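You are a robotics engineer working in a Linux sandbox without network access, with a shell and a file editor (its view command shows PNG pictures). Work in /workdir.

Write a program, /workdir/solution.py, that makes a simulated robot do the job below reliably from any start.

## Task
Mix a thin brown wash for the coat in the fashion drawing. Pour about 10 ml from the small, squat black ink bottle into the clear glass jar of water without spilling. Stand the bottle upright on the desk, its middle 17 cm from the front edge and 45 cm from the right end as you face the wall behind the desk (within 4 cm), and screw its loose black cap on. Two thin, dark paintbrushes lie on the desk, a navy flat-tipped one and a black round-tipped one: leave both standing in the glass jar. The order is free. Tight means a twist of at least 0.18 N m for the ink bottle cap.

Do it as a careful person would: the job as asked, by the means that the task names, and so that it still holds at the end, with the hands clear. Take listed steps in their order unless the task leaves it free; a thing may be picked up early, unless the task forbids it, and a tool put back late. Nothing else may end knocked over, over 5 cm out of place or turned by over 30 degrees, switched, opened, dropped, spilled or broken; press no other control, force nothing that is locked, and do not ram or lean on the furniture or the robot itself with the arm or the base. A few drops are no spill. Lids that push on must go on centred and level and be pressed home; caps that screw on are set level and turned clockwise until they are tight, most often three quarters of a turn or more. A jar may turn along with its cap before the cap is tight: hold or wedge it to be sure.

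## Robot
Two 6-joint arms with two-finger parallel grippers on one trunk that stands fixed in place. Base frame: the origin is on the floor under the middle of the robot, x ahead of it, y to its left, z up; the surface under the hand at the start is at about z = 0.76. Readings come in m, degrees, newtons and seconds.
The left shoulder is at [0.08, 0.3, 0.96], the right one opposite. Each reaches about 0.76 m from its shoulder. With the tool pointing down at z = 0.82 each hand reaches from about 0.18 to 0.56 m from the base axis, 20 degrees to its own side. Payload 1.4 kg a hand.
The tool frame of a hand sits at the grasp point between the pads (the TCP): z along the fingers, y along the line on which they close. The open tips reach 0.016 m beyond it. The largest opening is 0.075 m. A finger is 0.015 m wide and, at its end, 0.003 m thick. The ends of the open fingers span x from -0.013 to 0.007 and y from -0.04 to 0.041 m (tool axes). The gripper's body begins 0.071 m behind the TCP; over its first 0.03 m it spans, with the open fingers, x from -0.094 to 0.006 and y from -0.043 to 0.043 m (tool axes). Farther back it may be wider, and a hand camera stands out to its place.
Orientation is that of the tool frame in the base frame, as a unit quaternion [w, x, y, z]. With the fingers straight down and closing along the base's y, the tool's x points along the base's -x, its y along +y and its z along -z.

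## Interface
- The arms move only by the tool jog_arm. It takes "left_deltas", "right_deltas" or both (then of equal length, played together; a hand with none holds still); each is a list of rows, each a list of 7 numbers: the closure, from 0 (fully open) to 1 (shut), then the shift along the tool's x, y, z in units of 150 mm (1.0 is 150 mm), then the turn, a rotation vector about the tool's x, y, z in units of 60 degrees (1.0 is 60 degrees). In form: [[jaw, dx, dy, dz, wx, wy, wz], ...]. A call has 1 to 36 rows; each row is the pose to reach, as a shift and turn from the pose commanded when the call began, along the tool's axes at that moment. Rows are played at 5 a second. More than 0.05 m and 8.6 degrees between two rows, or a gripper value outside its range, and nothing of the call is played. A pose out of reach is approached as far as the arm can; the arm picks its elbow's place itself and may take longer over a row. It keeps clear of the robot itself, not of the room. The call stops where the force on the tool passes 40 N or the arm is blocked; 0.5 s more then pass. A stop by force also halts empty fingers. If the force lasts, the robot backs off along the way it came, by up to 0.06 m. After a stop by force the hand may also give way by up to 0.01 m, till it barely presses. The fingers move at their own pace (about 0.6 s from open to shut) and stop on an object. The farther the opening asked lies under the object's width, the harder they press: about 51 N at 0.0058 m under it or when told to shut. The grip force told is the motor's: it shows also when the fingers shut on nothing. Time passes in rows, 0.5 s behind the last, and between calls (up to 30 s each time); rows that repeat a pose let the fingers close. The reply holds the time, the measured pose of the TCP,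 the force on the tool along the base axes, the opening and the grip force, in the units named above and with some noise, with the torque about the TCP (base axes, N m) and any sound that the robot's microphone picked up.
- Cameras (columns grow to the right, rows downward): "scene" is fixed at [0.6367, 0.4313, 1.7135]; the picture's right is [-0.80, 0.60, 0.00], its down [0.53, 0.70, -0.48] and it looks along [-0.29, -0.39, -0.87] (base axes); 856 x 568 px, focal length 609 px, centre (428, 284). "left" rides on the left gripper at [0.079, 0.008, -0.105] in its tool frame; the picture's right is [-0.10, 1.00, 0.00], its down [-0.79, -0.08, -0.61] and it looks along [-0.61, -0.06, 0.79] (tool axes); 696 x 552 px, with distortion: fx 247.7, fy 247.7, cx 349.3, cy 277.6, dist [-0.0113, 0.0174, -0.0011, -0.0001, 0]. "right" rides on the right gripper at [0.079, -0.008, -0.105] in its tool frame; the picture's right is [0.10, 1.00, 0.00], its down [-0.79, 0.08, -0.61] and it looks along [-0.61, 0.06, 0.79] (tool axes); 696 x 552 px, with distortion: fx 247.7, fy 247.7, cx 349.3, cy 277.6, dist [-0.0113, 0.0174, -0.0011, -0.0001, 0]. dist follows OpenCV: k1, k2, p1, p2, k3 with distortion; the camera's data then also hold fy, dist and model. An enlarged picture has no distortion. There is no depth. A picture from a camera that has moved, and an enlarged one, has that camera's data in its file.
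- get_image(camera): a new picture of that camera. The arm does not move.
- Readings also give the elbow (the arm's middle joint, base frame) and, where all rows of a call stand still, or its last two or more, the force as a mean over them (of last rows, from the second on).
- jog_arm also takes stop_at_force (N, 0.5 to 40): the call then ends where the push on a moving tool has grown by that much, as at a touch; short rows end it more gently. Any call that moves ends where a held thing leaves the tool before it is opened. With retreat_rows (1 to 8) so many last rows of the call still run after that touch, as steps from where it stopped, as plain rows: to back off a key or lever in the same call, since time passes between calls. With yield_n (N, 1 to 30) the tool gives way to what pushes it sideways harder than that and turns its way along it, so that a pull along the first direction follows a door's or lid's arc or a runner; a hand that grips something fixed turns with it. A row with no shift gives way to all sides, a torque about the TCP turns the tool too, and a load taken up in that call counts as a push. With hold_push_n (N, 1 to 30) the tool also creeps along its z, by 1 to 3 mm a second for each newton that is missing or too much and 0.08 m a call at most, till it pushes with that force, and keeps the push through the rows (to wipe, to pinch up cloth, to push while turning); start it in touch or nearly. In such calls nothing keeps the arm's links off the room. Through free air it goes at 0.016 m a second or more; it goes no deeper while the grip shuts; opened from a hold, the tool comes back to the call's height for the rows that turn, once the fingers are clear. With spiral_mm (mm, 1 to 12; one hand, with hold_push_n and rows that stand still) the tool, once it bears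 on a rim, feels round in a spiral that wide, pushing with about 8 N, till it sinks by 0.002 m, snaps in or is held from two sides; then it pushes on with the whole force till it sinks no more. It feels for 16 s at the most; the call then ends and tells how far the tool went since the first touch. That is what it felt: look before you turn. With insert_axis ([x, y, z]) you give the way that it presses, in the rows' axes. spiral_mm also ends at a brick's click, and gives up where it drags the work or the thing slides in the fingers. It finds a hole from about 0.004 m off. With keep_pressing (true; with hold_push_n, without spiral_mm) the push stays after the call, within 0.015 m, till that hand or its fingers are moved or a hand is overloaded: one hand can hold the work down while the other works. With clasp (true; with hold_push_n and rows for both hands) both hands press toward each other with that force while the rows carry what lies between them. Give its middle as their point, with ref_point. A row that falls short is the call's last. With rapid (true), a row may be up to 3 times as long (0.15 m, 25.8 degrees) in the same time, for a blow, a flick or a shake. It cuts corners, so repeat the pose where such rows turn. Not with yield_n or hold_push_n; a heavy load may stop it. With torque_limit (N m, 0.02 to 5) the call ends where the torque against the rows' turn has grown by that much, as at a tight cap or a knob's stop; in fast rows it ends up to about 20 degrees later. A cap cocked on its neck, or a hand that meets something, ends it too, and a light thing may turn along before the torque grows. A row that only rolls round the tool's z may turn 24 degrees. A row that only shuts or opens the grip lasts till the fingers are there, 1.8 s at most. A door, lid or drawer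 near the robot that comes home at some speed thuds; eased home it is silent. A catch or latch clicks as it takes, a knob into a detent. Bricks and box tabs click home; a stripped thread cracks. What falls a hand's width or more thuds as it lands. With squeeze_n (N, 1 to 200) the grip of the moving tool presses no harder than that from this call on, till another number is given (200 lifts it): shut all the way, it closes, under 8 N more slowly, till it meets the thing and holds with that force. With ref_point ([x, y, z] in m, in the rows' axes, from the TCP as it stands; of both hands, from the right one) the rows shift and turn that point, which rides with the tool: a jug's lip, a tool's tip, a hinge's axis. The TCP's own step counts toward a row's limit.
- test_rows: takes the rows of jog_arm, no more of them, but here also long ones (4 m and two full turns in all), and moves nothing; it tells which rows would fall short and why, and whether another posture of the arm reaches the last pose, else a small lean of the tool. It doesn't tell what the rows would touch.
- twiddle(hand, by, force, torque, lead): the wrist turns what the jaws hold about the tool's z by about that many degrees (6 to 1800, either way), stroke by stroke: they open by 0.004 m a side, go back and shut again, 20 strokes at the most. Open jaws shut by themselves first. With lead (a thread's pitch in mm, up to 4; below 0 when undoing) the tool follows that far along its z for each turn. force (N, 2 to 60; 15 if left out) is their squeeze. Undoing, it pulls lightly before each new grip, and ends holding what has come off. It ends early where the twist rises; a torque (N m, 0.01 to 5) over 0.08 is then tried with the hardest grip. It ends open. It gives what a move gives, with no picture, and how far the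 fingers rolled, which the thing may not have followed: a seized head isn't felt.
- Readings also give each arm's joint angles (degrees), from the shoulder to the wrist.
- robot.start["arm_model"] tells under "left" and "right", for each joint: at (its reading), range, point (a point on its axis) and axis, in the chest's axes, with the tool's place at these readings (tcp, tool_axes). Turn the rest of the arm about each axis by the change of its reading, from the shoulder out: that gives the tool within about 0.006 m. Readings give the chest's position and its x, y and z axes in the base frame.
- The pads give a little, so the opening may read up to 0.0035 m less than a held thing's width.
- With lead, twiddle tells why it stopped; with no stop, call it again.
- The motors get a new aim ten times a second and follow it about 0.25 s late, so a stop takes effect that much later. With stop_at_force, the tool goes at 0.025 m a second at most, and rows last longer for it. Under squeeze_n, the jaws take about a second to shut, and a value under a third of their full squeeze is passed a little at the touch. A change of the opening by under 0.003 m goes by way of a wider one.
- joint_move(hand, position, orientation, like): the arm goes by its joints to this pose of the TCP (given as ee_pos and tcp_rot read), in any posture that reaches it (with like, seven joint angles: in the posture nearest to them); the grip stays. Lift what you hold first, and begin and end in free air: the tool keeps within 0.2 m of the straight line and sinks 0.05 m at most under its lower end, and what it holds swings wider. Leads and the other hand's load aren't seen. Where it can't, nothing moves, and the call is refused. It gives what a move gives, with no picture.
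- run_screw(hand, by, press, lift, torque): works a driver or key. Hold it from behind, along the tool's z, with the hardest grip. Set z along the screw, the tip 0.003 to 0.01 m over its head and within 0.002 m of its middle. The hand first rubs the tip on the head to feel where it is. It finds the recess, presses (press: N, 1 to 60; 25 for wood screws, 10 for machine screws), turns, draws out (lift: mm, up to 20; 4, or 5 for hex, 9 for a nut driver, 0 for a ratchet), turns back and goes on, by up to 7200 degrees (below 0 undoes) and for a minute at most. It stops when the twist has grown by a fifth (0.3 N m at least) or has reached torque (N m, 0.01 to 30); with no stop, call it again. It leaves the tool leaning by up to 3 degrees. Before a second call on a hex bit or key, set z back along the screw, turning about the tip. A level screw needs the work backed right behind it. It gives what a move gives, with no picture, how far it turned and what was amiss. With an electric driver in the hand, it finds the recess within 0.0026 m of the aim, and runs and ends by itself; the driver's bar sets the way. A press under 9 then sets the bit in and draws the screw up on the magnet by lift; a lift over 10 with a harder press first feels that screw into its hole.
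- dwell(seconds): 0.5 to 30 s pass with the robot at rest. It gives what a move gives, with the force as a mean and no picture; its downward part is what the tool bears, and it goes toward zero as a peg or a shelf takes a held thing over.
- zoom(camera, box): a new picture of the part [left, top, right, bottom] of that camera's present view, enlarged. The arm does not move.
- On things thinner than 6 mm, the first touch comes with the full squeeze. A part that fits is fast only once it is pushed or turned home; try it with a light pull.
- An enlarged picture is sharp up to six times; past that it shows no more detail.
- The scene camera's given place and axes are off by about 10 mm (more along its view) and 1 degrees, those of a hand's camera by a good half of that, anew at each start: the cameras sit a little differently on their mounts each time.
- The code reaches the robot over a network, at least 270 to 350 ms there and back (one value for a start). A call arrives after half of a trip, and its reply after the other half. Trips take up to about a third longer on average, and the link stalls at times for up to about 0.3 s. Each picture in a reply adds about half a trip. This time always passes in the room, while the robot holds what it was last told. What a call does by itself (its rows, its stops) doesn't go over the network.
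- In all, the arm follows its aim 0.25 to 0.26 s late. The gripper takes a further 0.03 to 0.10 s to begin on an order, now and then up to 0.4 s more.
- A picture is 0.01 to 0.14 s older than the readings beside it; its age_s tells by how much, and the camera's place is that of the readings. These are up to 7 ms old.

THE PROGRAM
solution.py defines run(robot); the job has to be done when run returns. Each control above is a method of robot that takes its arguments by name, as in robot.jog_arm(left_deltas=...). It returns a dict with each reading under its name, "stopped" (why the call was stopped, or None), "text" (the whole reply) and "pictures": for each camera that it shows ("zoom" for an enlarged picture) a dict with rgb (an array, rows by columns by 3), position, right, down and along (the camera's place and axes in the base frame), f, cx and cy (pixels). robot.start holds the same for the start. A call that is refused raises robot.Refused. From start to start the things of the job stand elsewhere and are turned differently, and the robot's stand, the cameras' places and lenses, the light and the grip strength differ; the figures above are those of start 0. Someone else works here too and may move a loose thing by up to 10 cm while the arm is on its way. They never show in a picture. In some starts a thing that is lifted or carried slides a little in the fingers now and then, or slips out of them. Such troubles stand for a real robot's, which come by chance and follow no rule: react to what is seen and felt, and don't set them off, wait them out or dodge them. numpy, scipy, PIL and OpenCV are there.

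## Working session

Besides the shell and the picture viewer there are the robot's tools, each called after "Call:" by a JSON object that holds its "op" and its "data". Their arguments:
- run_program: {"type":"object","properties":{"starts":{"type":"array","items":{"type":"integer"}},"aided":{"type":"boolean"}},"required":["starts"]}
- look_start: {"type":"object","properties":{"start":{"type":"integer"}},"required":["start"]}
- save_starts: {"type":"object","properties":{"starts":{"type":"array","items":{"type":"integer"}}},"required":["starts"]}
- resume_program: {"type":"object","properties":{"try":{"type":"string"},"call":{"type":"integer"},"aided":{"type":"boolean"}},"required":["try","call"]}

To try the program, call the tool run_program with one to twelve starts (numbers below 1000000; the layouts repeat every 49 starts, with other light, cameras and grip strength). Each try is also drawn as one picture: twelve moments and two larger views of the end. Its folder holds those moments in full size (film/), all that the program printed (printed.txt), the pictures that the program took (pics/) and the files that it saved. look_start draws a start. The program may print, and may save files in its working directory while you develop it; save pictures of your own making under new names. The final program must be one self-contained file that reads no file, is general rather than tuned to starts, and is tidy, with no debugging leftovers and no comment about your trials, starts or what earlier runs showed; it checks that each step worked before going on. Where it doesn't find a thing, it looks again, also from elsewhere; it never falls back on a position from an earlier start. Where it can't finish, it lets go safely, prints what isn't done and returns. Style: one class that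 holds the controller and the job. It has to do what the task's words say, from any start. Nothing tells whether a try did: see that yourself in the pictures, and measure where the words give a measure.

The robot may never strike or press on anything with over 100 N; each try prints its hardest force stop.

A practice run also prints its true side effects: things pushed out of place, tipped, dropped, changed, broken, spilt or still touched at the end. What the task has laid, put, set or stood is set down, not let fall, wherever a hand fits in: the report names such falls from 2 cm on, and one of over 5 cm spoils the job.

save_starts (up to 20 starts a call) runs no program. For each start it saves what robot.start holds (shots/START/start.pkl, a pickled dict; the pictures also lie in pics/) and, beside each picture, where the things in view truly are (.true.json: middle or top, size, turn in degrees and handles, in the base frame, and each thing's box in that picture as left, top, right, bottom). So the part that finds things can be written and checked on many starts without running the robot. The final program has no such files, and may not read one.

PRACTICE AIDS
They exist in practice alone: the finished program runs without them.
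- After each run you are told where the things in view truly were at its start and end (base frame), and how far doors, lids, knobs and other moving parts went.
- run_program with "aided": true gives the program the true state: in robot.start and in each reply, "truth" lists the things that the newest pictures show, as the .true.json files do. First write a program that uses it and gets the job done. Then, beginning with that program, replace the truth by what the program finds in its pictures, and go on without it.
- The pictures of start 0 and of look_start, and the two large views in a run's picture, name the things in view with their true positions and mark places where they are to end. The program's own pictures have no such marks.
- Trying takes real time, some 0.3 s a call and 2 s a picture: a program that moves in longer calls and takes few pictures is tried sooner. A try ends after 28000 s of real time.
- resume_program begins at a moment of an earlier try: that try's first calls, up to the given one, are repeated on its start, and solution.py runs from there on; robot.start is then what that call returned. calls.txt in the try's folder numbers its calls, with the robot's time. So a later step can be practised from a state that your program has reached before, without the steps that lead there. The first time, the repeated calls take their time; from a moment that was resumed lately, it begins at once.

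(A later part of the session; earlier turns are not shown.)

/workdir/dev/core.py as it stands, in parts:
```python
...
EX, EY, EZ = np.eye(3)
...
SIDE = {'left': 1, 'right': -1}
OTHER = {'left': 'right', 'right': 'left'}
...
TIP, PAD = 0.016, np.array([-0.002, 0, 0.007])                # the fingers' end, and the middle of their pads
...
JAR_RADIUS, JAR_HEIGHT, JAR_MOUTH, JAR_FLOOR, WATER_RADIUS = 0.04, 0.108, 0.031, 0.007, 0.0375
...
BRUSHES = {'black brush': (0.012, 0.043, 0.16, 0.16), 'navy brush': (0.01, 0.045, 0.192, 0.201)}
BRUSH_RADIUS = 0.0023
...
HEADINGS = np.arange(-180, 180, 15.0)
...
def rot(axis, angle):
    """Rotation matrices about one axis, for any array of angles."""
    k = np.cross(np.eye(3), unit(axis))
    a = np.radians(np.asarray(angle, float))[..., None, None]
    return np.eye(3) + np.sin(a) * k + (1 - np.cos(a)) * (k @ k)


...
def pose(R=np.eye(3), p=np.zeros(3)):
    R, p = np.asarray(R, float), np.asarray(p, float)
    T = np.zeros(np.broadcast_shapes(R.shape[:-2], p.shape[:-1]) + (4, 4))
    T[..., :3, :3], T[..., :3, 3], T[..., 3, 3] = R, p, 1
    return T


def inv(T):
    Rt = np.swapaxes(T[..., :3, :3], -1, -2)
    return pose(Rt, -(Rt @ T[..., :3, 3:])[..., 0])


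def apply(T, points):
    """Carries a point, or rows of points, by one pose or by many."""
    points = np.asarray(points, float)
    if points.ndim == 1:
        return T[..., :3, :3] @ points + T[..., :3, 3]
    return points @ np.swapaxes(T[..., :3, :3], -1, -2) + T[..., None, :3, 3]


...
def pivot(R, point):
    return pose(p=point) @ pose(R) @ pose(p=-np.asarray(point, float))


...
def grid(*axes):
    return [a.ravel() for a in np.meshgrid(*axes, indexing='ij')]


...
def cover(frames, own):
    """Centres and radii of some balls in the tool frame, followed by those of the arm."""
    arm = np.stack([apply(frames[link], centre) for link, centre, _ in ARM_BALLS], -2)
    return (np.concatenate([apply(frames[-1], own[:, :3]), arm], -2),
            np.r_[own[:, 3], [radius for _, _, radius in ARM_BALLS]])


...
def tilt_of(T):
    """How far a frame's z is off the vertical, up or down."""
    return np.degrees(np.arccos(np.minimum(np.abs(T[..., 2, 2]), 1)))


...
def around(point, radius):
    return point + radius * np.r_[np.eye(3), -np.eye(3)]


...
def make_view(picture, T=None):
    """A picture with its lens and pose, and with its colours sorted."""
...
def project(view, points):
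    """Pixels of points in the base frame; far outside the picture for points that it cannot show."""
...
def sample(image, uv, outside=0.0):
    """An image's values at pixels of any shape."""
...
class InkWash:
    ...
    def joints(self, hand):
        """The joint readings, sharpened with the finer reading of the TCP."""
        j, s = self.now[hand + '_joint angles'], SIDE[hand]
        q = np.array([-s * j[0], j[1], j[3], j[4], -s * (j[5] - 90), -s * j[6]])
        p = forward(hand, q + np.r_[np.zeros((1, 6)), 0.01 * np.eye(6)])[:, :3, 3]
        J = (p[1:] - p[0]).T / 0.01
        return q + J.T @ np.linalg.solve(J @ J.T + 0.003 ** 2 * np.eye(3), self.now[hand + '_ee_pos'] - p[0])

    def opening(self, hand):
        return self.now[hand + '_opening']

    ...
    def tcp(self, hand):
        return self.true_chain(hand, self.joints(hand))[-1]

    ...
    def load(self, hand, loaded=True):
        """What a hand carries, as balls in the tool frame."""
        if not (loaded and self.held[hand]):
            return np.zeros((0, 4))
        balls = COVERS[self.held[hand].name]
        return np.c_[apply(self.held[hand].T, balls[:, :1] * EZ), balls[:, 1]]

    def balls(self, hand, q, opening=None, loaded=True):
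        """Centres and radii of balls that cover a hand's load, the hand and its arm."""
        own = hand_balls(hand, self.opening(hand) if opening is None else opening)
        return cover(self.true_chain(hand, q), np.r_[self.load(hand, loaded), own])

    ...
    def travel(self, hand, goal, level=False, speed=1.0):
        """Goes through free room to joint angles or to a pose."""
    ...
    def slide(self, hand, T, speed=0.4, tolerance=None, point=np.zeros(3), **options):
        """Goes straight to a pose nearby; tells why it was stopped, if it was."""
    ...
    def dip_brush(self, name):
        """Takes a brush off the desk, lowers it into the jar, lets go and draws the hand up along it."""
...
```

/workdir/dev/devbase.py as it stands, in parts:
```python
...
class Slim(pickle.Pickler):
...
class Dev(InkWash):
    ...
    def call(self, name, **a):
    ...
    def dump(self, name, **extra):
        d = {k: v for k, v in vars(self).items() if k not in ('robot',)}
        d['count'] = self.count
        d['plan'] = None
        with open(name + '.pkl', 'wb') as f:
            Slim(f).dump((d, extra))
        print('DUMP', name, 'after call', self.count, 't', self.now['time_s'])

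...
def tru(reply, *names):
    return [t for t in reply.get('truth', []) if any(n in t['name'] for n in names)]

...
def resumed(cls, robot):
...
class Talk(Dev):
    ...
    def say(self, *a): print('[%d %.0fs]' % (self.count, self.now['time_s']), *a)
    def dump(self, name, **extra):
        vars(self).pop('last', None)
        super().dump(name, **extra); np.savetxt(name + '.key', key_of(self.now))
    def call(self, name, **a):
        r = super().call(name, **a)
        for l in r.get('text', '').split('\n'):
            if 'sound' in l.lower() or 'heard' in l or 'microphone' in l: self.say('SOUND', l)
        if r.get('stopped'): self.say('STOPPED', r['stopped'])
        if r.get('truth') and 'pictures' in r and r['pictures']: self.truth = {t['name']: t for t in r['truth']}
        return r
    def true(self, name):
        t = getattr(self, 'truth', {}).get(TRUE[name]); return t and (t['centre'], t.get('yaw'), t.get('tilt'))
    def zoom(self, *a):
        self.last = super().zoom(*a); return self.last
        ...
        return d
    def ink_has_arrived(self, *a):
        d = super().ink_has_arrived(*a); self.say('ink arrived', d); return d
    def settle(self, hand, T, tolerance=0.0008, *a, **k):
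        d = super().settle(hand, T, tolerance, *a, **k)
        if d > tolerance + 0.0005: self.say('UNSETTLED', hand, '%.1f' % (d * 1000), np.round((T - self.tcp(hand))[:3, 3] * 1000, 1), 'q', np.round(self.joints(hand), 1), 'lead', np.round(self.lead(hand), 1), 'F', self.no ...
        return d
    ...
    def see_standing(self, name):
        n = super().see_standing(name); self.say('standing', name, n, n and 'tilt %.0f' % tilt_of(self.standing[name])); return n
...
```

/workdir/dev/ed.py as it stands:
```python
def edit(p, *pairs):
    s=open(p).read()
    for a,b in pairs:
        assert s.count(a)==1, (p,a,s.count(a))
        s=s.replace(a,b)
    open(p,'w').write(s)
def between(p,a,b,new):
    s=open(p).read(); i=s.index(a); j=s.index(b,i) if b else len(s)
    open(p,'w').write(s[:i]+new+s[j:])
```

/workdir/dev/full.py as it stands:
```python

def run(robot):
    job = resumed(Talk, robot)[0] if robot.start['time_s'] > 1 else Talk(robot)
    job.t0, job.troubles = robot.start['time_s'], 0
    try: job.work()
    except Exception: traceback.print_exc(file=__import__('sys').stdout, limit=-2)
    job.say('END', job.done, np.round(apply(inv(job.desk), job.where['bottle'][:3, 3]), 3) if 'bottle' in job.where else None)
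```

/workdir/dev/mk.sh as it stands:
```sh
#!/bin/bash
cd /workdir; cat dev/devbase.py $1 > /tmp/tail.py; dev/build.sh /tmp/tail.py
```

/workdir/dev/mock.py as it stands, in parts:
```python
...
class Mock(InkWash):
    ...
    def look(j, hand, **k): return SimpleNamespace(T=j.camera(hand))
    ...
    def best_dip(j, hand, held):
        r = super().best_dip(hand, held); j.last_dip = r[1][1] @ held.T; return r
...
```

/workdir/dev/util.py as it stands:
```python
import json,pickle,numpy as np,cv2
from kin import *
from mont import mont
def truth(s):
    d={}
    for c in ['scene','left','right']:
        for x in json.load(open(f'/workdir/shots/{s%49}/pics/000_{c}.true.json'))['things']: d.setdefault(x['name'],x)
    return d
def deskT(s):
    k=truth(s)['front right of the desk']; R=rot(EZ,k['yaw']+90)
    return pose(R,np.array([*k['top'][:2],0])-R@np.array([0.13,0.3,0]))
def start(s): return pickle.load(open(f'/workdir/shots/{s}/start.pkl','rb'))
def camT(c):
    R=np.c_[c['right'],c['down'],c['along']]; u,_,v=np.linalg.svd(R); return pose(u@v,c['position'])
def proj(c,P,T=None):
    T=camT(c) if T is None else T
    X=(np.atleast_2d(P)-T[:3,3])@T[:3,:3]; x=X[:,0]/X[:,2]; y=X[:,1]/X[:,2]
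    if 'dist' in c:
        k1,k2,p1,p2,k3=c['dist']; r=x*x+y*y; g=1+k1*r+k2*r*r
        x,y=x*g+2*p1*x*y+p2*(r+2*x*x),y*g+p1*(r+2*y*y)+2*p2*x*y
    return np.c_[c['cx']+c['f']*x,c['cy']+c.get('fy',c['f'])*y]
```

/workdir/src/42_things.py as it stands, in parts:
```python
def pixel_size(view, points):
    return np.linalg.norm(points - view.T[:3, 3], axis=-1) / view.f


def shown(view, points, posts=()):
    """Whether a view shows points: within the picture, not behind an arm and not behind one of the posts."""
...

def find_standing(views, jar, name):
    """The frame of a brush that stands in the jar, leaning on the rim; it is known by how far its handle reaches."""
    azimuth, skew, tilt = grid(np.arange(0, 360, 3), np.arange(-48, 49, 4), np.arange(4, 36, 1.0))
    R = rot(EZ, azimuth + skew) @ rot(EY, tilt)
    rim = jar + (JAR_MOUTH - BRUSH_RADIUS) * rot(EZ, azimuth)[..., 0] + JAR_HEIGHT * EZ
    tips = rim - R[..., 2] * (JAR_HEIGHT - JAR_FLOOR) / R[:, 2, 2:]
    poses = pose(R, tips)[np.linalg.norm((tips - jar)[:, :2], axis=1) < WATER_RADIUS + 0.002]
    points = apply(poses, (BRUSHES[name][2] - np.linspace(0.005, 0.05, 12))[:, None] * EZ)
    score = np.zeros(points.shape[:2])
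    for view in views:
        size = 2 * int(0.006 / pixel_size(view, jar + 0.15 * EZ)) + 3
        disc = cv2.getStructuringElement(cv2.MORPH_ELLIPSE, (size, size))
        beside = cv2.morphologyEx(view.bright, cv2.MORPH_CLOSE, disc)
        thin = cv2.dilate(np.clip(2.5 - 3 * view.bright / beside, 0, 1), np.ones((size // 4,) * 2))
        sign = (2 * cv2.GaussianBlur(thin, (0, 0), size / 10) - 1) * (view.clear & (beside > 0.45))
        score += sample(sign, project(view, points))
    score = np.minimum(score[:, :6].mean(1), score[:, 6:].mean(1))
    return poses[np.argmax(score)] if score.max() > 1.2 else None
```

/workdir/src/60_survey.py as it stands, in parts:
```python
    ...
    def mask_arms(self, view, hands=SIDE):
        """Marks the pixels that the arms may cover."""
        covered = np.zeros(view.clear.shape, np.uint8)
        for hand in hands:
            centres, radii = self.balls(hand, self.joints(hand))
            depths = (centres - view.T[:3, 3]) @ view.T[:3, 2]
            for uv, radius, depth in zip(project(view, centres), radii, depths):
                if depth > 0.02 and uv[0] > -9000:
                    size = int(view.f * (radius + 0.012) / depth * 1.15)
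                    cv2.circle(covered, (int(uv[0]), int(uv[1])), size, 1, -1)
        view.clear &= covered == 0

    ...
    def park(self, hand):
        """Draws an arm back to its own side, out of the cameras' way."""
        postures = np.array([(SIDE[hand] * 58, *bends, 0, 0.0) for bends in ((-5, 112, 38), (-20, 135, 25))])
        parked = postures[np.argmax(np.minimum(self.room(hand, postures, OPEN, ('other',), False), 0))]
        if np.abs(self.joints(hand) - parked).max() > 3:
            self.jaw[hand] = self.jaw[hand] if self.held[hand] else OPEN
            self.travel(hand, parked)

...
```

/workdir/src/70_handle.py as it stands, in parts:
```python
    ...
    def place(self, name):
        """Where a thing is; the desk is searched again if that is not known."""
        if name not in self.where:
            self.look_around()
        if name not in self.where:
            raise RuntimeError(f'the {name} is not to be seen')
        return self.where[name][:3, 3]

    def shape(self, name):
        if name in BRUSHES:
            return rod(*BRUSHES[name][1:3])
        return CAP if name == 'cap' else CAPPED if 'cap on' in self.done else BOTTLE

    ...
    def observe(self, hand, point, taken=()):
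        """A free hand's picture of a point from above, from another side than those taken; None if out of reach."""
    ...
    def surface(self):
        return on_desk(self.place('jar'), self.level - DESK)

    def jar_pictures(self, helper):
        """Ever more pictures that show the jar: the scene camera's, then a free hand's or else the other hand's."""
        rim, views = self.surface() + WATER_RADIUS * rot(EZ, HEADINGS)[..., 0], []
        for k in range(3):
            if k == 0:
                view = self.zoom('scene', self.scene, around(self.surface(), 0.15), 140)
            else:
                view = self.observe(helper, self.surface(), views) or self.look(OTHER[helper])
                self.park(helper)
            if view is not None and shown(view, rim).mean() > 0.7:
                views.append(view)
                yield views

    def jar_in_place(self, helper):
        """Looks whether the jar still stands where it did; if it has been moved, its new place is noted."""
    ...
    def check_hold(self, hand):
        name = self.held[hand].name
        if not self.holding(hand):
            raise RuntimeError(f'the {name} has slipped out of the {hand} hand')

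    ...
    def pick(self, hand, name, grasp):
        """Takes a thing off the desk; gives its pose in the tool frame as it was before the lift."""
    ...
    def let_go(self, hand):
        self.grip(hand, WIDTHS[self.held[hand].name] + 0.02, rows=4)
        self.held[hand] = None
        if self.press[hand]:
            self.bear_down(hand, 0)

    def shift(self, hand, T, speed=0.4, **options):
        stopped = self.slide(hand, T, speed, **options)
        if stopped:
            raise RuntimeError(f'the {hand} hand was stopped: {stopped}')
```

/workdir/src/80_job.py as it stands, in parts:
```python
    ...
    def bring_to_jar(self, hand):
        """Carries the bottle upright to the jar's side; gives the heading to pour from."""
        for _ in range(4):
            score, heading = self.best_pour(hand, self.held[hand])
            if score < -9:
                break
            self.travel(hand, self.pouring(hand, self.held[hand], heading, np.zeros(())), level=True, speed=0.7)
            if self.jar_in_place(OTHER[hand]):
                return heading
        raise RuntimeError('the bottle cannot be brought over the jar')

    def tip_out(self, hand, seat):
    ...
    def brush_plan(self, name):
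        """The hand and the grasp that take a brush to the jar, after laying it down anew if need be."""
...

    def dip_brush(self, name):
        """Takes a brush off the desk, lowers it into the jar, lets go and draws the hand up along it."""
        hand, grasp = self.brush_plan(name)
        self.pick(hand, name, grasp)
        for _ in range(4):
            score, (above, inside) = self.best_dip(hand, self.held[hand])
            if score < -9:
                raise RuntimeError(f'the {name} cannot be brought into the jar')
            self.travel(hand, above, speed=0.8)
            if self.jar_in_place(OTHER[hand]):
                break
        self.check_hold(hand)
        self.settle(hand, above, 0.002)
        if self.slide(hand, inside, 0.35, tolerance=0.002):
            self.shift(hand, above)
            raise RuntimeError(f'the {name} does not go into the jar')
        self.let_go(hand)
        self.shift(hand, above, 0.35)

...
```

```bash
cd /workdir && cat dev/ld.py dev/ed.py; sed -n 1,200p dev/mock.py; nproc
```

```text
import sys,pickle; sys.path.insert(0,'/workdir/dev')
import numpy as np, cv2
from util import start,deskT,truth,mont
from core import *
np.set_printoptions(precision=3,suppress=True,linewidth=200)
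exec(open('/workdir/dev/devbase.py').read())
def load(path): return Dev.restore(None,path)
def qs(r,hand):
    j,s=r[hand+'_joint angles'],SIDE[hand]
    return np.array([-s*j[0],j[1],j[3],j[4],-s*(j[5]-90),-s*j[6]])
SURVEYS={0:'007',9:'007',2:'012',15:'012',19:'012',24:'012',32:'012',35:'012',43:'012',47:'012'}
def survey(s): return load(f'/workdir/runs/{SURVEYS[s]}_start{s}/survey.pkl')
def crop(v,c,half,size=240,marks=None):
    uv=project(v,c); k=size/2/(v.f*half/max((c-v.T[:3,3])@v.T[:3,2],0.02))
    M=np.array([[k,0,size/2-k*uv[0]],[0,k,size/2-k*uv[1]]]); im=cv2.warpAffine(v.rgb[...,::-1].copy(),M,(size,size),flags=cv2.INTER_CUBIC)
    if marks is not None:
        for p in marks: cv2.circle(im,tuple(int(x) for x in np.clip((p-uv)*k+size/2,-99,9999)),1,(0,255,0),-1)
    return im
def seeing(views,c,n=5):
    return sorted([v for v in views if np.all((project(v,c)>20)&(project(v,c)<np.array(v.rgb.shape[1::-1])-20)) and sample(v.clear,project(v,c[None]))[0]>0.5],key=lambda v:np.linalg.norm(v.T[:3,3]-c)/v.f)[:n]
def gauge(s,ex):
    E,ok=find_desk([ex['whole']]+ex['tiles']+ex['views']); return shifted(E,E[:3,:3]@(0,0.0025,0))@inv(deskT(s))
_truth=truth
def truth(s):
    t=_truth(s); D=deskT(s); yaw=turn_of(D[:3,:3])[2]
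    for n,c,a in (('ink bottle cap',(0.414,0.642,0.766),-90),('navy flat brush',(0.069,0.67,0.763),-90),('black round brush',(0.23,0.87,0.763),90),
                  ('navy fine liner',(0.406,0.61,0.765),-48),('charcoal pencil',(0.428,0.568,0.764),-37)):
        t.setdefault(n,dict(centre=apply(D,np.array(c)),yaw=a+yaw))
    return t
def fatten(v):
    for k,x in vars(make_view(dict(rgb=v.rgb,f=v.f,cx=0,cy=0),v.T)).items():
        if k not in ('centre','dist','clear','hand','T'): setattr(v,k,x)
def gauge(s,ex):
    E,ok=find_desk([ex['whole']]+ex['tiles']+ex['views']); return E@inv(deskT(s))
def edit(p, *pairs):
    s=open(p).read()
    for a,b in pairs:
        assert s.count(a)==1, (p,a,s.count(a))
        s=s.replace(a,b)
    open(p,'w').write(s)
def between(p,a,b,new):
    s=open(p).read(); i=s.index(a); j=s.index(b,i) if b else len(s)
    open(p,'w').write(s[:i]+new+s[j:])
from ld import *
import core, time, sys, traceback, os
core.bending = lambda hand, q: np.zeros(np.shape(q))
class Refused(Exception): pass
def guard(h, Q, op): return guard_distance(h, Q, op) + 0.002
class Fake:
    Refused = Refused
    def __init__(s, st):
        s.start = st; s.q = {}; s.t = 0; s.n = 0; s.op = {h: 0.075 for h in SIDE}; s.width = {h: 0 for h in SIDE}
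        for h in SIDE: s.q[h] = qs(st, h)
        s.cmd = dict(s.q); s.watch = None; s.keep = {h: 0 for h in SIDE}
    def reply(s):
        r = dict(stopped=None, time_s=s.t, text=''); s.n += 1; s.t += 0.4
        for h in SIDE:
            q, k = s.q[h], SIDE[h]
            r[h + '_joint angles'] = [-k * q[0], q[1], 0, q[2], q[3], 90 - k * q[4], -k * q[5]]
            r[h + '_ee_pos'] = forward(h, q)[:3, 3]; r[h + '_opening'] = s.op[h]
            r[h + '_torque'] = -0.6 * forward(h, q)[:3, 2]; r[h + '_force'] = np.zeros(3); r[h + '_finger_force'] = 0
        return r
    def dwell(s, seconds): s.t += seconds; return s.reply()
    def joint_move(s, hand, **a): s.cmd[hand] = s.q[hand]; return s.reply()
    def jog_arm(s, **a):
        for h in SIDE:
            if h + '_deltas' not in a: continue
            rows = np.array(a[h + '_deltas']); assert np.isfinite(rows).all() and 1 <= len(rows) <= 36, rows
            T = pose(turned(rows[:, 4:] * 60), rows[:, 1:4] * 0.15); P = np.r_[np.eye(4)[None], T]
            if np.linalg.norm(np.diff(P[:, :3, 3], axis=0), axis=1).max() > 0.05 or np.linalg.norm(turn_of((inv(P[:-1]) @ P[1:])[:, :3, :3]), axis=1).max() > 8.6: raise Refused('row too long')
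            Q = inverse(h, forward(h, s.cmd[h]) @ T); assert np.isfinite(Q).all(), 'unreachable'
            g = guard(h, Q, s.op[h])
            if g.min() < 0.0: print('GUARD', h, '%.4f' % g.min(), Q[g.argmin()].round())
            for q in Q: s.q[h] = np.clip(s.q[h], q - 0.75 * FRICTION, q + 0.75 * FRICTION)
            s.cmd[h] = Q[-1]; s.t += len(rows) / 5 + 0.5
            if rows[-1, 0] < 0.99: s.keep[h] = 0
            s.op[h] = max((1 - rows[-1, 0]) * 0.075, s.width[h], s.keep[h])
            if s.watch: s.watch(h, Q)
        return s.reply()
_g = {}
def gaps0():
    if not _g:
        if os.path.exists('/tmp/gaps0.pkl'): _g.update(pickle.load(open('/tmp/gaps0.pkl', 'rb')))
        else:
            job, ex = survey(2); views = ex['tiles'] + ex['views']; job.desk = find_desk([ex['whole']] + views)[0]
            bare, known = from_above(views, job.plan, 0.004, ('desk',))
            job.take_stock(views)
            _g.update(bare=bare, known=known, desk=job.desk, where=job.where, plan=job.plan); pickle.dump(_g, open('/tmp/gaps0.pkl', 'wb'))
    return _g
class Mock(InkWash):
    def __init__(j, s, change=None):
        super().__init__(Fake(start(s))); j.s = s; j.change = change; j.notes = []; j.least = 1
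    def survey(j):
        j.desk = deskT(j.s)
        if os.environ.get('SEED'):
            g = np.random.default_rng(int(os.environ['SEED']) * 100 + j.s)
            for h in SIDE: j.errors[h] = ERROR_MEAN + ERROR_SPREAD * np.clip(g.normal(size=18), -2, 2)
        for h in SIDE: j.anchor(h); j.slide(h, shifted(j.tcp(h), 0.035 * EZ)); j.park(h)
    def take_stock(j, views):
        t = truth(j.s); g = gaps0(); M = j.desk @ inv(g['desk'])
        j.note('jar', pose(p=on_desk(t['jar of clean water']['centre']))); j.note('bottle', pose(p=on_desk(t['ink bottle']['centre'])))
        j.note('cap', pose(p=on_desk(t['ink bottle cap']['centre']))); j.level = DESK + 0.06
        for n in BRUSHES: j.note(n, M @ g['where'][n])
        P = apply(inv(M), j.plan.points); clutter = sample((g['bare'] < 0.5) & g['known'], cells(g['plan'], P)) > 0.5
        for n, r in (('jar', 0.09), ('bottle', 0.05), ('cap', 0.017)): clutter &= np.linalg.norm(P - g['where'][n][:3, 3], axis=-1) > r
        x, y, _ = np.moveaxis(apply(inv(j.desk), j.plan.points), -1, 0)
        j.gaps = ndimage.distance_transform_edt(~ndimage.binary_opening(clutter) & (x > 0) & (y > 0)).astype(np.float32) * j.plan.step
        j.floor = LOW_FLOOR
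        if j.change: j.change(j)
    def look(j, hand, **k): return SimpleNamespace(T=j.camera(hand))
    def zoom(j, *a, **k): return None
    def look_around(j): pass
    def jar_in_place(j, helper):
        if j.held[OTHER[helper]]:
            if not j.observe(helper, j.surface()): j.notes.append('noobs')
            j.park(helper)
        return True
    def ink_has_arrived(j, h): return True
    def close_up(j, hand, name, T, *a, **k): return T
    def shut(j, hand, name, width): j.robot.width[hand] = width - 0.001; super().shut(hand, name, width); j.robot.width[hand] = 0; j.robot.keep[hand] = width - 0.001
    def twist(j, hand): return 1
    def tighten_cap(j):
        b = j.best_brace(on_desk(j.place('bottle'))); j.notes.append('brace%.1f%s' % (b[0], (b[1] or '-')[0])); super().tighten_cap()
    def see_standing(j, name):
        def fake(views, jar, name):
            if len(views) < 2: j.notes.append('fewviews')
            T = j.last_dip; return pivot(rot(np.cross(EZ, T[:3, 2]), (33 - tilt_of(T)) / 2), T[:3, 3]) @ T
        core.find_standing = fake
        return super().see_standing(name)
    def best_dip(j, hand, held):
        r = super().best_dip(hand, held); j.last_dip = r[1][1] @ held.T; return r
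    def pick(j, hand, name, grasp, *a, **k):
        q3 = j.solve(hand, grasp)[2]; j.notes.append(f"{name[:6]}:{hand[0]}{tilt_of(grasp):.0f}" + (f"(q3={q3:.0f})" if q3 < 45 else "")); return super().pick(hand, name, grasp, *a, **k)
    def drag_cap(j, hand): r = super().drag_cap(hand); j.notes.append(('drag' if r else 'nodrag') + hand[0]); return r
    def attempt(j, step, *a):
        try: step(*a)
        except (RuntimeError, Refused) as e:
            j.notes.append('TROUBLE ' + str(e))
            if os.environ.get('TB'): traceback.print_exc()
            raise SystemError
def go(s, change=None, cls=None):
    j = (cls or Mock)(s, change); t = time.process_time()
    try: j.work()
    except SystemError: pass
    except Exception: traceback.print_exc()
    b = apply(inv(j.desk), j.where['bottle'][:3, 3]) - GOAL if 'bottle' in j.where else None
    print(s, len(j.done), ' '.join(j.notes), 'calls', j.robot.n, 'T %.0f cpu %.0f' % (j.robot.t, time.process_time() - t), None if b is None else np.round(b[:2] * 1000), flush=True)
    return j
if __name__ == '__main__':
    for s in map(int, sys.argv[1:]): go(s)
2
```

```bash
cd /workdir && ls runs/031_start123 | grep -v "^c[0-9]" ; ls runs/031_start123/pics | sed -n '1,6p'; ls runs/031_start123/pics | awk -F_ '$1>=320 && $1<=345'; cat runs/031_start123/pics/330*.json | head -c 1500; grep -n "stock" runs/031_start123/printed.txt | head -2; ls runs/031_start123/film
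```

```text
calls.txt
film
film.png
pics
pour059.key
pour059.pkl
printed.txt
run_cap_down157.key
run_cap_down157.pkl
solution.py
stand_bottle218.key
stand_bottle218.pkl
stand_brush218.key
stand_brush218.pkl
stand_brush260.key
stand_brush260.pkl
stand_brush307.key
stand_brush307.pkl
stand_brush362.key
stand_brush362.pkl
stand_brush452.key
stand_brush452.pkl
stand_brush509.key
stand_brush509.pkl
start_cap101.key
start_cap101.pkl
tighten_cap174.key
tighten_cap174.pkl
trouble305.key
trouble305.pkl
trouble359.key
trouble359.pkl
trouble450.key
trouble450.pkl
trouble506.key
trouble506.pkl
trouble563.key
trouble563.pkl
000_left.json
000_left.png
000_right.json
000_right.png
000_scene.json
000_scene.png
322_left.json
322_left.png
323_zoom.json
323_zoom.png
332_zoom.json
332_zoom.png
341_left.json
341_left.png
344_left.json
344_left.png
1:[59 159s] stock {'jar': [0.431, 0.073, 0.76], 'bottle': [0.428, -0.297, 0.76], 'cap': [0.621, -0.01, 0.76], 'black brush': [0.36, 0.218, 0.762], 'navy brush': [0.376, 0.018, 0.762]} level 0.8218 cap z 1.0
136:[345 805s] stock {'jar': [0.432, 0.074, 0.76], 'bottle': [0.393, -0.205, 0.76], 'navy brush': [0.507, 0.295, 0.762]} level 0.8218 cap z None
00_0s.png
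01_39s.png
02_82s.png
03_154s.png
04_250s.png
05_357s.png
06_447s.png
07_616s.png
08_849s.png
09_1059s.png
10_1242s.png
11_1438s.pngcat: 'runs/031_start123/pics/330*.json': No such file or directory
```

```bash
cd /workdir && cat runs/031_start123/pics/332_zoom.json; python3 -c "
import cv2
im=cv2.imread('runs/031_start123/pics/332_zoom.png'); print(im.shape)
cv2.imwrite('view/a.png',cv2.resize(im,None,fx=1.5,fy=1.5,interpolation=cv2.INTER_CUBIC))"
```

```text
{"position": [-0.8097, -1.0797, 1.7871], "right": [0.6318, -0.7752, 0.0], "down": [-0.3699, -0.3015, -0.8788], "along": [0.6812, 0.5552, -0.4772], "f": 4254.3, "cx": 648.8, "cy": 180.4, "age_s": 0.111}(568, 856, 3)
```

View /workdir/view/a.png

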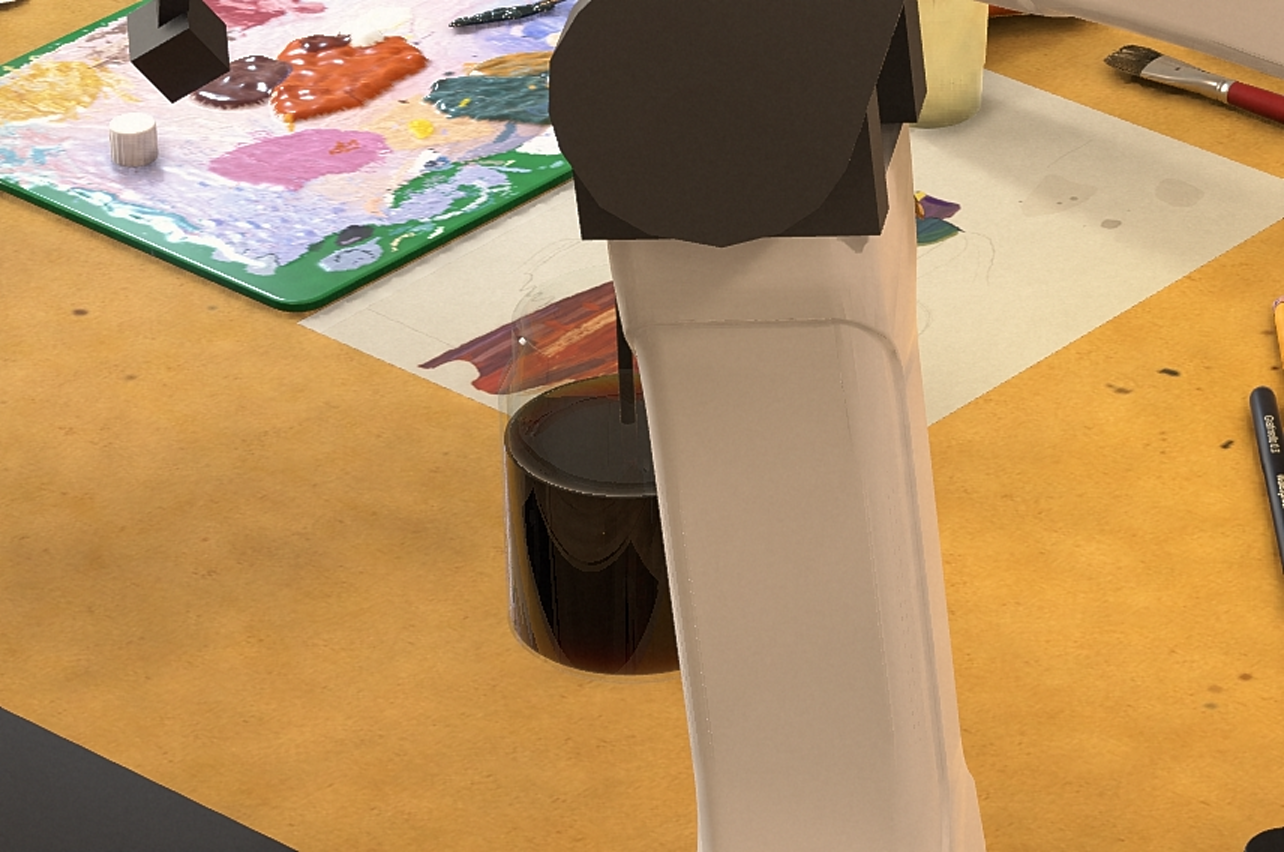

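```bash
cd /workdir/dev && export OMP_NUM_THREADS=1 && cat > t50.py <<'E'
from mock import *
import json
job, ex = load('/workdir/runs/031_start123/stand_brush260.pkl')
j = Mock(25); r = j.robot
vars(j).update({k: v for k, v in vars(job).items() if k != 'robot'})
for h in SIDE: r.q[h] = job.joints(h); r.cmd[h] = job.command[h]
class Stop(Exception): pass
n = [0]
def jip(helper):
    if j.held[OTHER[helper]]: raise Stop
    return True
j.jar_in_place = jip
try: j.dip_brush('navy brush')
except Stop: pass
h = 'left'; T = j.tcp(h); B = T @ j.held[h].T
print(j.notes, 'q', j.joints(h), '\ntool\n', T, '\nbrush\n', B, '\nheld\n', j.held[h].T)
d = json.load(open('/workdir/runs/031_start123/pics/332_zoom.json')); d['rgb'] = cv2.imread('/workdir/runs/031_start123/pics/332_zoom.png')[..., ::-1]
v = make_view(d, j.scene); im = np.zeros((968, 1056, 3), np.uint8); im[400:, 200:] = v.rgb[..., ::-1]
for p in project(v, apply(B, np.linspace(0, 0.2, 21)[:, None] * EZ)): cv2.circle(im, (int(p[0]) + 200, int(p[1]) + 400), 2, (0, 255, 0), -1)
c, rad = j.balls(h, j.joints(h), loaded=False)
for p, s in zip(project(v, c), rad): cv2.circle(im, (int(p[0]) + 200, int(p[1]) + 400), int(s * 2100) + 1, (255, 255, 0), 1)
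cv2.imwrite('/workdir/view/a.png', im)
E
cd /workdir && dev/mk.sh dev/full.py && cd dev && python3 t50.py
```

```text
built
['navy b:l0', 'navy b:l0'] q [-27.652 -10.08  139.542 -33.321  16.304   8.635] 
tool
 [[-0.001  0.707  0.708  0.42 ]
 [ 0.122  0.703 -0.701  0.065]
 [-0.993  0.085 -0.087  1.045]
 [ 0.     0.     0.     1.   ]] 
brush
 [[ 0.708  0.707  0.001  0.431]
 [-0.701  0.703 -0.121  0.073]
 [-0.086  0.085  0.993  0.888]
 [ 0.     0.     0.     1.   ]] 
held
 [[-0.     0.    -1.     0.157]
 [ 0.     1.    -0.     0.   ]
 [ 1.     0.    -0.     0.016]
 [ 0.     0.     0.     1.   ]]
```

View /workdir/view/a.png

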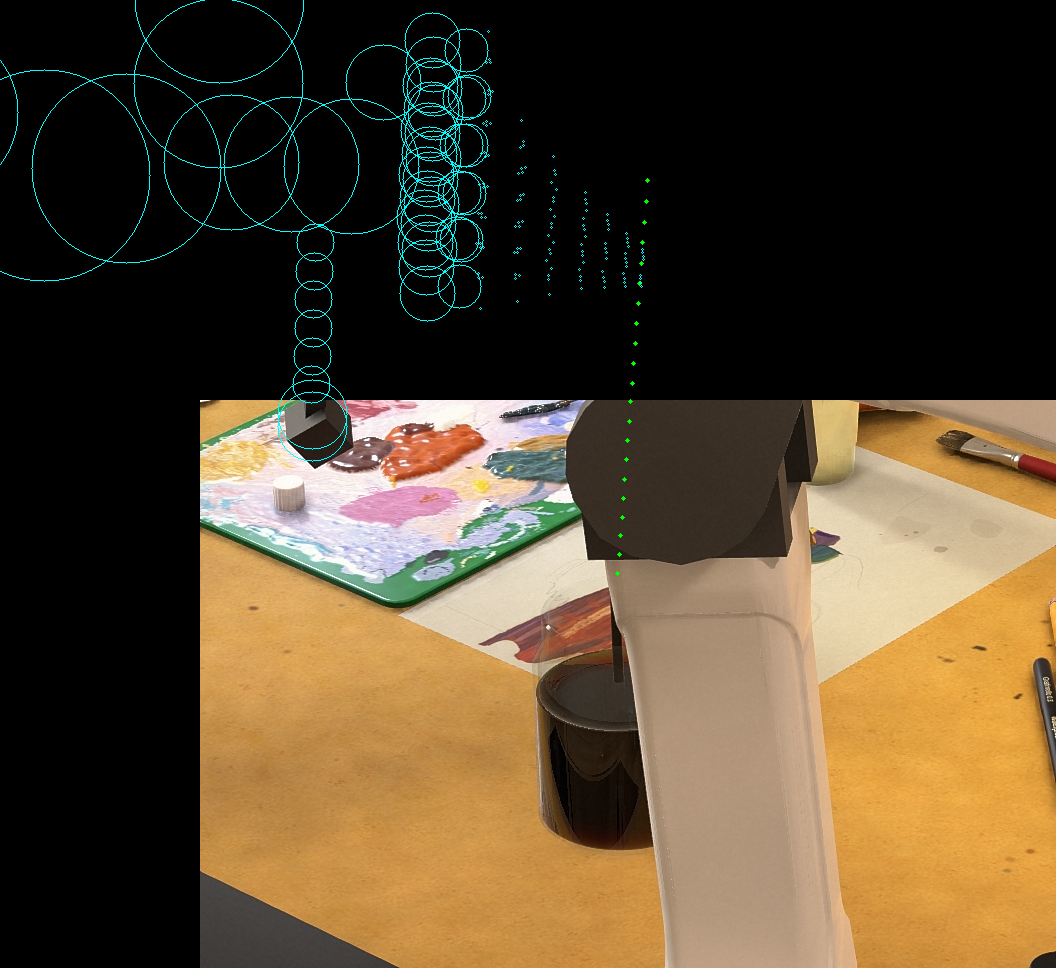

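```bash
cd /workdir && grep -h SOUND runs/03*/printed.txt runs/02[5-9]*/printed.txt | head; python3 - <<'E'
import sys; sys.path.insert(0,'dev')
from ed import *
between('src/42_things.py', 'def find_standing', None, '''def rod_scores(views, poses, along):
    """For many poses, how many views show a thin dark rod all along a stretch of z, less those that show none."""
    points = apply(poses, along[:, None] * EZ)
    score = np.zeros(points.shape[:2])
    for view in views:
        size = 2 * int(0.006 / pixel_size(view, points.mean((0, 1)))) + 3
        disc = cv2.getStructuringElement(cv2.MORPH_ELLIPSE, (size, size))
        beside = cv2.morphologyEx(view.bright, cv2.MORPH_CLOSE, disc)
        thin = cv2.dilate(np.clip(2.5 - 3 * view.bright / beside, 0, 1), np.ones((size // 4,) * 2))
        sign = (2 * cv2.GaussianBlur(thin, (0, 0), size / 10) - 1) * (view.clear & (beside > 0.45))
        score += sample(sign, project(view, points))
    return np.minimum(*(half.mean(1) for half in np.array_split(score, 2, axis=1)))


def find_standing(views, jar, name):
    """The frame of a brush that stands in the jar, leaning on the rim; it is known by how far its handle reaches."""
    azimuth, skew, tilt = grid(np.arange(0, 360, 3), np.arange(-48, 49, 4), np.arange(4, 36, 1.0))
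    R = rot(EZ, azimuth + skew) @ rot(EY, tilt)
    rim = jar + (JAR_MOUTH - BRUSH_RADIUS) * rot(EZ, azimuth)[..., 0] + JAR_HEIGHT * EZ
    tips = rim - R[..., 2] * (JAR_HEIGHT - JAR_FLOOR) / R[:, 2, 2:]
    poses = pose(R, tips)[np.linalg.norm((tips - jar)[:, :2], axis=1) < WATER_RADIUS + 0.002]
    score = rod_scores(views, poses, BRUSHES[name][2] - np.linspace(0.005, 0.05, 12))
    return poses[np.argmax(score)] if score.max() > 1.2 else None


def find_swivel(views, tool, held, along):
    """The angle by which a held brush has swivelled about the fingers' line; None if the views leave it open."""
    angles = np.arange(-100, 100, 0.5)
    score = rod_scores(views, tool @ pivot(rot(EY, angles), TIP * EZ) @ held, along)
    fits = angles[score > max(score.max() - 0.2, 0.5)]
    return fits.mean() if len(fits) and np.ptp(fits) < 12 else None
''')
edit('src/60_survey.py', ('''        """Marks the pixels that the arms may cover."""''', '''        """Marks the pixels that the arms, and a bulky load, may cover."""'''),
 ('''            centres, radii = self.balls(hand, self.joints(hand))
            depths''', '''            bulky = self.held[hand] and self.held[hand].name not in BRUSHES
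            centres, radii = self.balls(hand, self.joints(hand), loaded=bulky)
            depths'''))
between('src/70_handle.py', '    def jar_pictures', '    def jar_in_place', '''    def pictures(self, helper, points):
        """Ever more pictures that show points: the scene camera's, then a free hand's or else the other hand's."""
        middle, taken, views = points.mean(0), [], []
        for k in range(3):
            if k == 0:
                view = self.zoom('scene', self.scene, around(middle, 0.15), 140)
            else:
                view = self.observe(helper, middle, taken) or self.look(OTHER[helper])
                self.park(helper)
            taken += filter(None, [view])
            if view is not None and shown(view, points).mean() > 0.7:
                views.append(view)
                yield views

    def jar_pictures(self, helper):
        return self.pictures(helper, self.surface() + WATER_RADIUS * rot(EZ, HEADINGS)[..., 0])

''')
edit('src/80_job.py', ('''    def dip_brush(self, name):''', '''    def hangs_true(self, hand):
        """Looks whether a brush sits in the fingers as it did; if it has swivelled, its new seat is noted."""
        self.check_hold(hand)
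        held, tool = self.held[hand], self.tcp(hand)
        along = np.linspace(BRUSHES[held.name][1], apply(inv(held.T), TIP * EZ)[2] - 0.03, 12)
        for views in self.pictures(OTHER[hand], apply(tool @ held.T, along[:, None] * EZ)):
            swivel = find_swivel(views, tool, held.T, along)
            if swivel is not None:
                held.T = pivot(rot(EY, swivel * (abs(swivel) > 3)), TIP * EZ) @ held.T
                return abs(swivel) <= 3
        return True

    def dip_brush(self, name):'''),
('''            if self.jar_in_place(OTHER[hand]):
                break
        self.check_hold(hand)
        self.settle(hand, above, 0.002)''', '''            if self.hangs_true(hand) and self.jar_in_place(OTHER[hand]):
                break
        self.check_hold(hand)
        self.settle(hand, above, 0.002)'''))
edit('dev/devbase.py', ('''    def ink_has_arrived(self, *a):''', '''    def hangs_true(self, hand):
        global find_swivel
        real, name = find_swivel, self.held[hand].name
        def spy(views, tool, held, along):
            w = real(views, tool, held, along)
            with open('swivel%03d.pkl' % self.count, 'wb') as f: Slim(f).dump((views, tool, held, along))
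            sc = rod_scores(views, tool @ pivot(rot(EY, np.arange(-100, 100, 0.5)), TIP * EZ) @ held, along)
            self.say('swivel', [v.hand for v in views], w, 'best %.2f at %.1f' % (sc.max(), sc.argmax() / 2 - 100), 'open', self.opening(hand), 'believed', np.round(apply(tool @ held, BRUSHES[name][3] / 2 * EZ), 3), 'tilt %.0f' % tilt_of(tool @ held), self.true(name) or '')
            return w
        find_swivel = spy
        try: return super().hangs_true(hand)
        finally: find_swivel = real
    def ink_has_arrived(self, *a):'''))
edit('dev/mock.py', ('''    def ink_has_arrived(j, h)''', '''    def hangs_true(j, hand):
        if not j.observe(OTHER[hand], apply(j.tcp(hand) @ j.held[hand].T, 0.08 * EZ)): j.notes.append('nohang')
        j.park(OTHER[hand]); return True
    def ink_has_arrived(j, h)'''))
E
cat > dev/r123.py <<'E'

class Diag(Talk):
    def peek(self, hand, tag):
        r = self.call('get_image', camera=hand)
        self.say('PEEK', tag, hand, [(t['name'], t['centre'], t.get('yaw'), t.get('tilt')) for t in tru(r, 'navy flat', 'black round')], 'open', self.opening('left'), 'F', self.now['left_force'])
    def dip_brush(self, name):
        hand, grasp = self.brush_plan(name)
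        self.pick(hand, name, grasp)
        self.peek(hand, 'lifted')
        score, (above, inside) = self.best_dip(hand, self.held[hand])
        self.travel(hand, above, speed=0.8)
        self.peek(hand, 'above'); self.peek('scene', 'above')
        seat = self.held[hand].T
        self.say('hangs', self.hangs_true(hand))
        self.held[hand].T = seat
        self.observe(OTHER[hand], self.place('jar') + 0.12 * EZ)
        self.peek(OTHER[hand], 'above')
        self.settle(hand, above, 0.002)
        self.say(self.slide(hand, between(above, inside, 2)[1], 0.35))
        self.peek(OTHER[hand], 'half')
        self.say(self.slide(hand, inside, 0.35, tolerance=0.002))
        self.peek(OTHER[hand], 'inside')
        self.let_go(hand)
        self.peek(OTHER[hand], 'open')
        self.shift(hand, above, 0.35)
        self.peek(OTHER[hand], 'up')

def run(robot):
    job = resumed(Diag, robot)[0]
    job.t0, job.troubles = robot.start['time_s'], 0
    job.dip_brush('navy brush')
    job.see_standing('navy brush')
E
dev/mk.sh dev/r123.py
```

```text
built
```

Call:
{"op": "resume_program", "data": {"try": "031_start123", "call": 260, "aided": true}}

```text
start 123: the program ran to its end; ended at 726 s after 62 calls; force stops 0; side effects: none; picture: runs/032_start123/film.png
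truly, at the start (base frame, m): ink bottle middle [0.422, -0.295, 0.784], turned -172.0 degrees; jar of clean water middle [0.425, 0.076, 0.814], turned 72.0 degrees; front right of the desk top [0.33, -0.35, 0.76], turned -90.0 degrees; navy flat brush middle [0.269, 0.02, 0.763], turned -90.0 degrees; black round brush middle [0.43, 0.22, 0.763], turned 90.0 degrees; green sketching pencil middle [0.505, -0.314, 0.764], turned 7.0 degrees; blunt red pencil middle [0.537, -0.325, 0.764], turned 6.0 degrees; eraser middle [0.5, -0.5, 0.766], turned -70.0 degrees; coat study middle [0.645, 0.188, 0.76], its own corners [[0.498, 0.295, 0.76], [0.495, 0.085, 0.76], [0.792, 0.081, 0.76], [0.795, 0.291, 0.76]], 100% lying open; green paint palette middle [0.655, 0.402, 0.762], turned -91.0 degrees; hair dryer middle [0.685, -0.421, 0.787], turned -91.0 degrees; cap of the olive green tube middle [0.513, 0.589, 0.775], turned -101.0 degrees; long yellow brush middle [0.606, -0.056, 0.765], turned 132.0 degrees; charcoal pencil middle [0.628, -0.082, 0.764], turned -37.0 degrees; tube of olive green paint middle [0.566, 0.579, 0.768], turned -101.0 degrees; white pastel pencil middle [0.655, -0.086, 0.764], turned -30.0 degrees
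truly, at the end (base frame, m): ink bottle middle [0.387, -0.204, 0.784], turned -5.0 degrees; jar of clean water middle [0.425, 0.076, 0.814], turned 72.0 degrees; front right of the desk top [0.33, -0.35, 0.76], turned -90.0 degrees; navy flat brush middle [0.386, 0.011, 0.763], turned 86.0 degrees; black round brush middle [0.438, 0.089, 0.839], turned 91.0 degrees; eraser middle [0.5, -0.5, 0.766], turned -70.0 degrees; tube of olive green paint middle [0.566, 0.579, 0.768], turned -101.0 degrees; tube of burnt umber paint middle [0.557, 0.711, 0.768], turned -94.0 degrees; tube of yellow ochre paint middle [0.595, 0.654, 0.768], turned -88.0 degrees; cap of the burnt sienna tube middle [0.543, 0.419, 0.772], turned -90.0 degrees; tube of titanium white paint middle [0.579, 0.777, 0.768], turned -91.0 degrees; green sketching pencil middle [0.505, -0.314, 0.764], turned 7.0 degrees
truly, parts that move: sharpener's crank turns from 0 (shut) to 360 (open) degrees: 0 at the start, 0 to 0 on the way, 0 at the end; warm lamp head turns from -35 (shut) to 35 (open) degrees: -0 at the start, -0 to -0 on the way, -0 at the end
, -1.6, 7.3] M [0.02, -0.07, -0.02] z 2.0
[275 638s] press 0.5 [-0.6, 0.0, 1.2] M [-0.01, -0.08, 0.03] z 2.0
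[275 638s] > let_go left
[277 642s] press 0 [-0.5, -0.3, 1.1] M [-0.01, -0.02, 0.01] z 16.8
[279 644s] close left navy brush  sup 0.96 [-0.  -0.8  0.6] [-0.1 -0.   0. ] at [0.289 0.076 0.762] tilt 90.0 ([0.307, 0.174, 0.763], 165.0, 90)
[279 644s] > pick left navy brush
[280 644s] jar 1 [0.6 1.2 0. ]
[283 655s] close left navy brush  sup 0.99 [-0.   0.5 -0.7] [ 0.1 -0.   0. ] at [0.289 0.075 0.762] tilt 90.0 ([0.307, 0.174, 0.763], 165.0, 90)
[293 670s] press 2.5 [1.7, 0.5, 3.1] M [0.01, -0.03, -0.04] z 16.6
[294 671s] press 0 [-0.8, -0.1, 0.0] M [0.02, 0.0, 0.0] z 17.0
[295 674s] shut left 0.0032 35.8 tip z 0.9
[295 674s] hold left navy brush 0.0032 35.8 lean 1 F [0.1, 0.6, 0.2]
[297 676s] PEEK lifted left [('navy flat brush', [0.305, 0.174, 0.793], 165.0, 90), ('black round brush', [0.438, 0.089, 0.839], 91.0, 20)] open 0.0032 F [-1.7, 0.2, -3.1]
[300 689s] PEEK above left [('navy flat brush', [0.446, 0.039, 0.984], 45.0, 29), ('black round brush', [0.438, 0.089, 0.839], 91.0, 20)] open 0.0032 F [-3.1, 2.4, -0.5]
[301 689s] PEEK above scene [('navy flat brush', [0.446, 0.039, 0.984], 45.0, 29)] open 0.0032 F [-3.1, 2.4, -0.5]
[303 689s] swivel ['left'] None best 0.74 at -100.0 open 0.0032 believed [0.429 0.061 0.982] tilt 7 ([0.446, 0.039, 0.984], 45.0, 29)
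[304 689s] swivel ['left', 'left'] None best 1.14 at -72.5 open 0.0032 believed [0.429 0.061 0.982] tilt 7 ([0.446, 0.039, 0.984], 45.0, 29)
[304 689s] hangs True
[305 689s] PEEK above right [('navy flat brush', [0.446, 0.039, 0.984], 45.0, 29), ('black round brush', [0.438, 0.089, 0.839], 91.0, 20)] open 0.0032 F [-3.1, 2.4, -0.5]
[307 698s] None
[308 698s] PEEK half right [('navy flat brush', [0.447, 0.04, 0.929], 45.0, 30), ('black round brush', [0.438, 0.089, 0.839], 91.0, 20)] open 0.0032 F [-0.6, -0.5, 3.3]
[309 701s] None
[310 701s] PEEK inside right [('navy flat brush', [0.448, 0.046, 0.87], 45.0, 30), ('black round brush', [0.438, 0.089, 0.839], 91.0, 20)] open 0.0032 F [-0.4, -0.1, 2.5]
[310 701s] > let_go left
[312 703s] PEEK open right [('navy flat brush', [0.449, 0.035, 0.847], 41.0, 31), ('black round brush', [0.438, 0.089, 0.839], 91.0, 20)] open 0.0245 F [-0.4, -0.9, 2.0]
[314 708s] PEEK up right [('navy flat brush', [0.386, 0.011, 0.763], 86.0, 90), ('black round brush', [0.438, 0.089, 0.839], 91.0, 20)] open 0.0245 F [0.6, 1.4, -2.8]
[322 725s] standing navy brush False False
```

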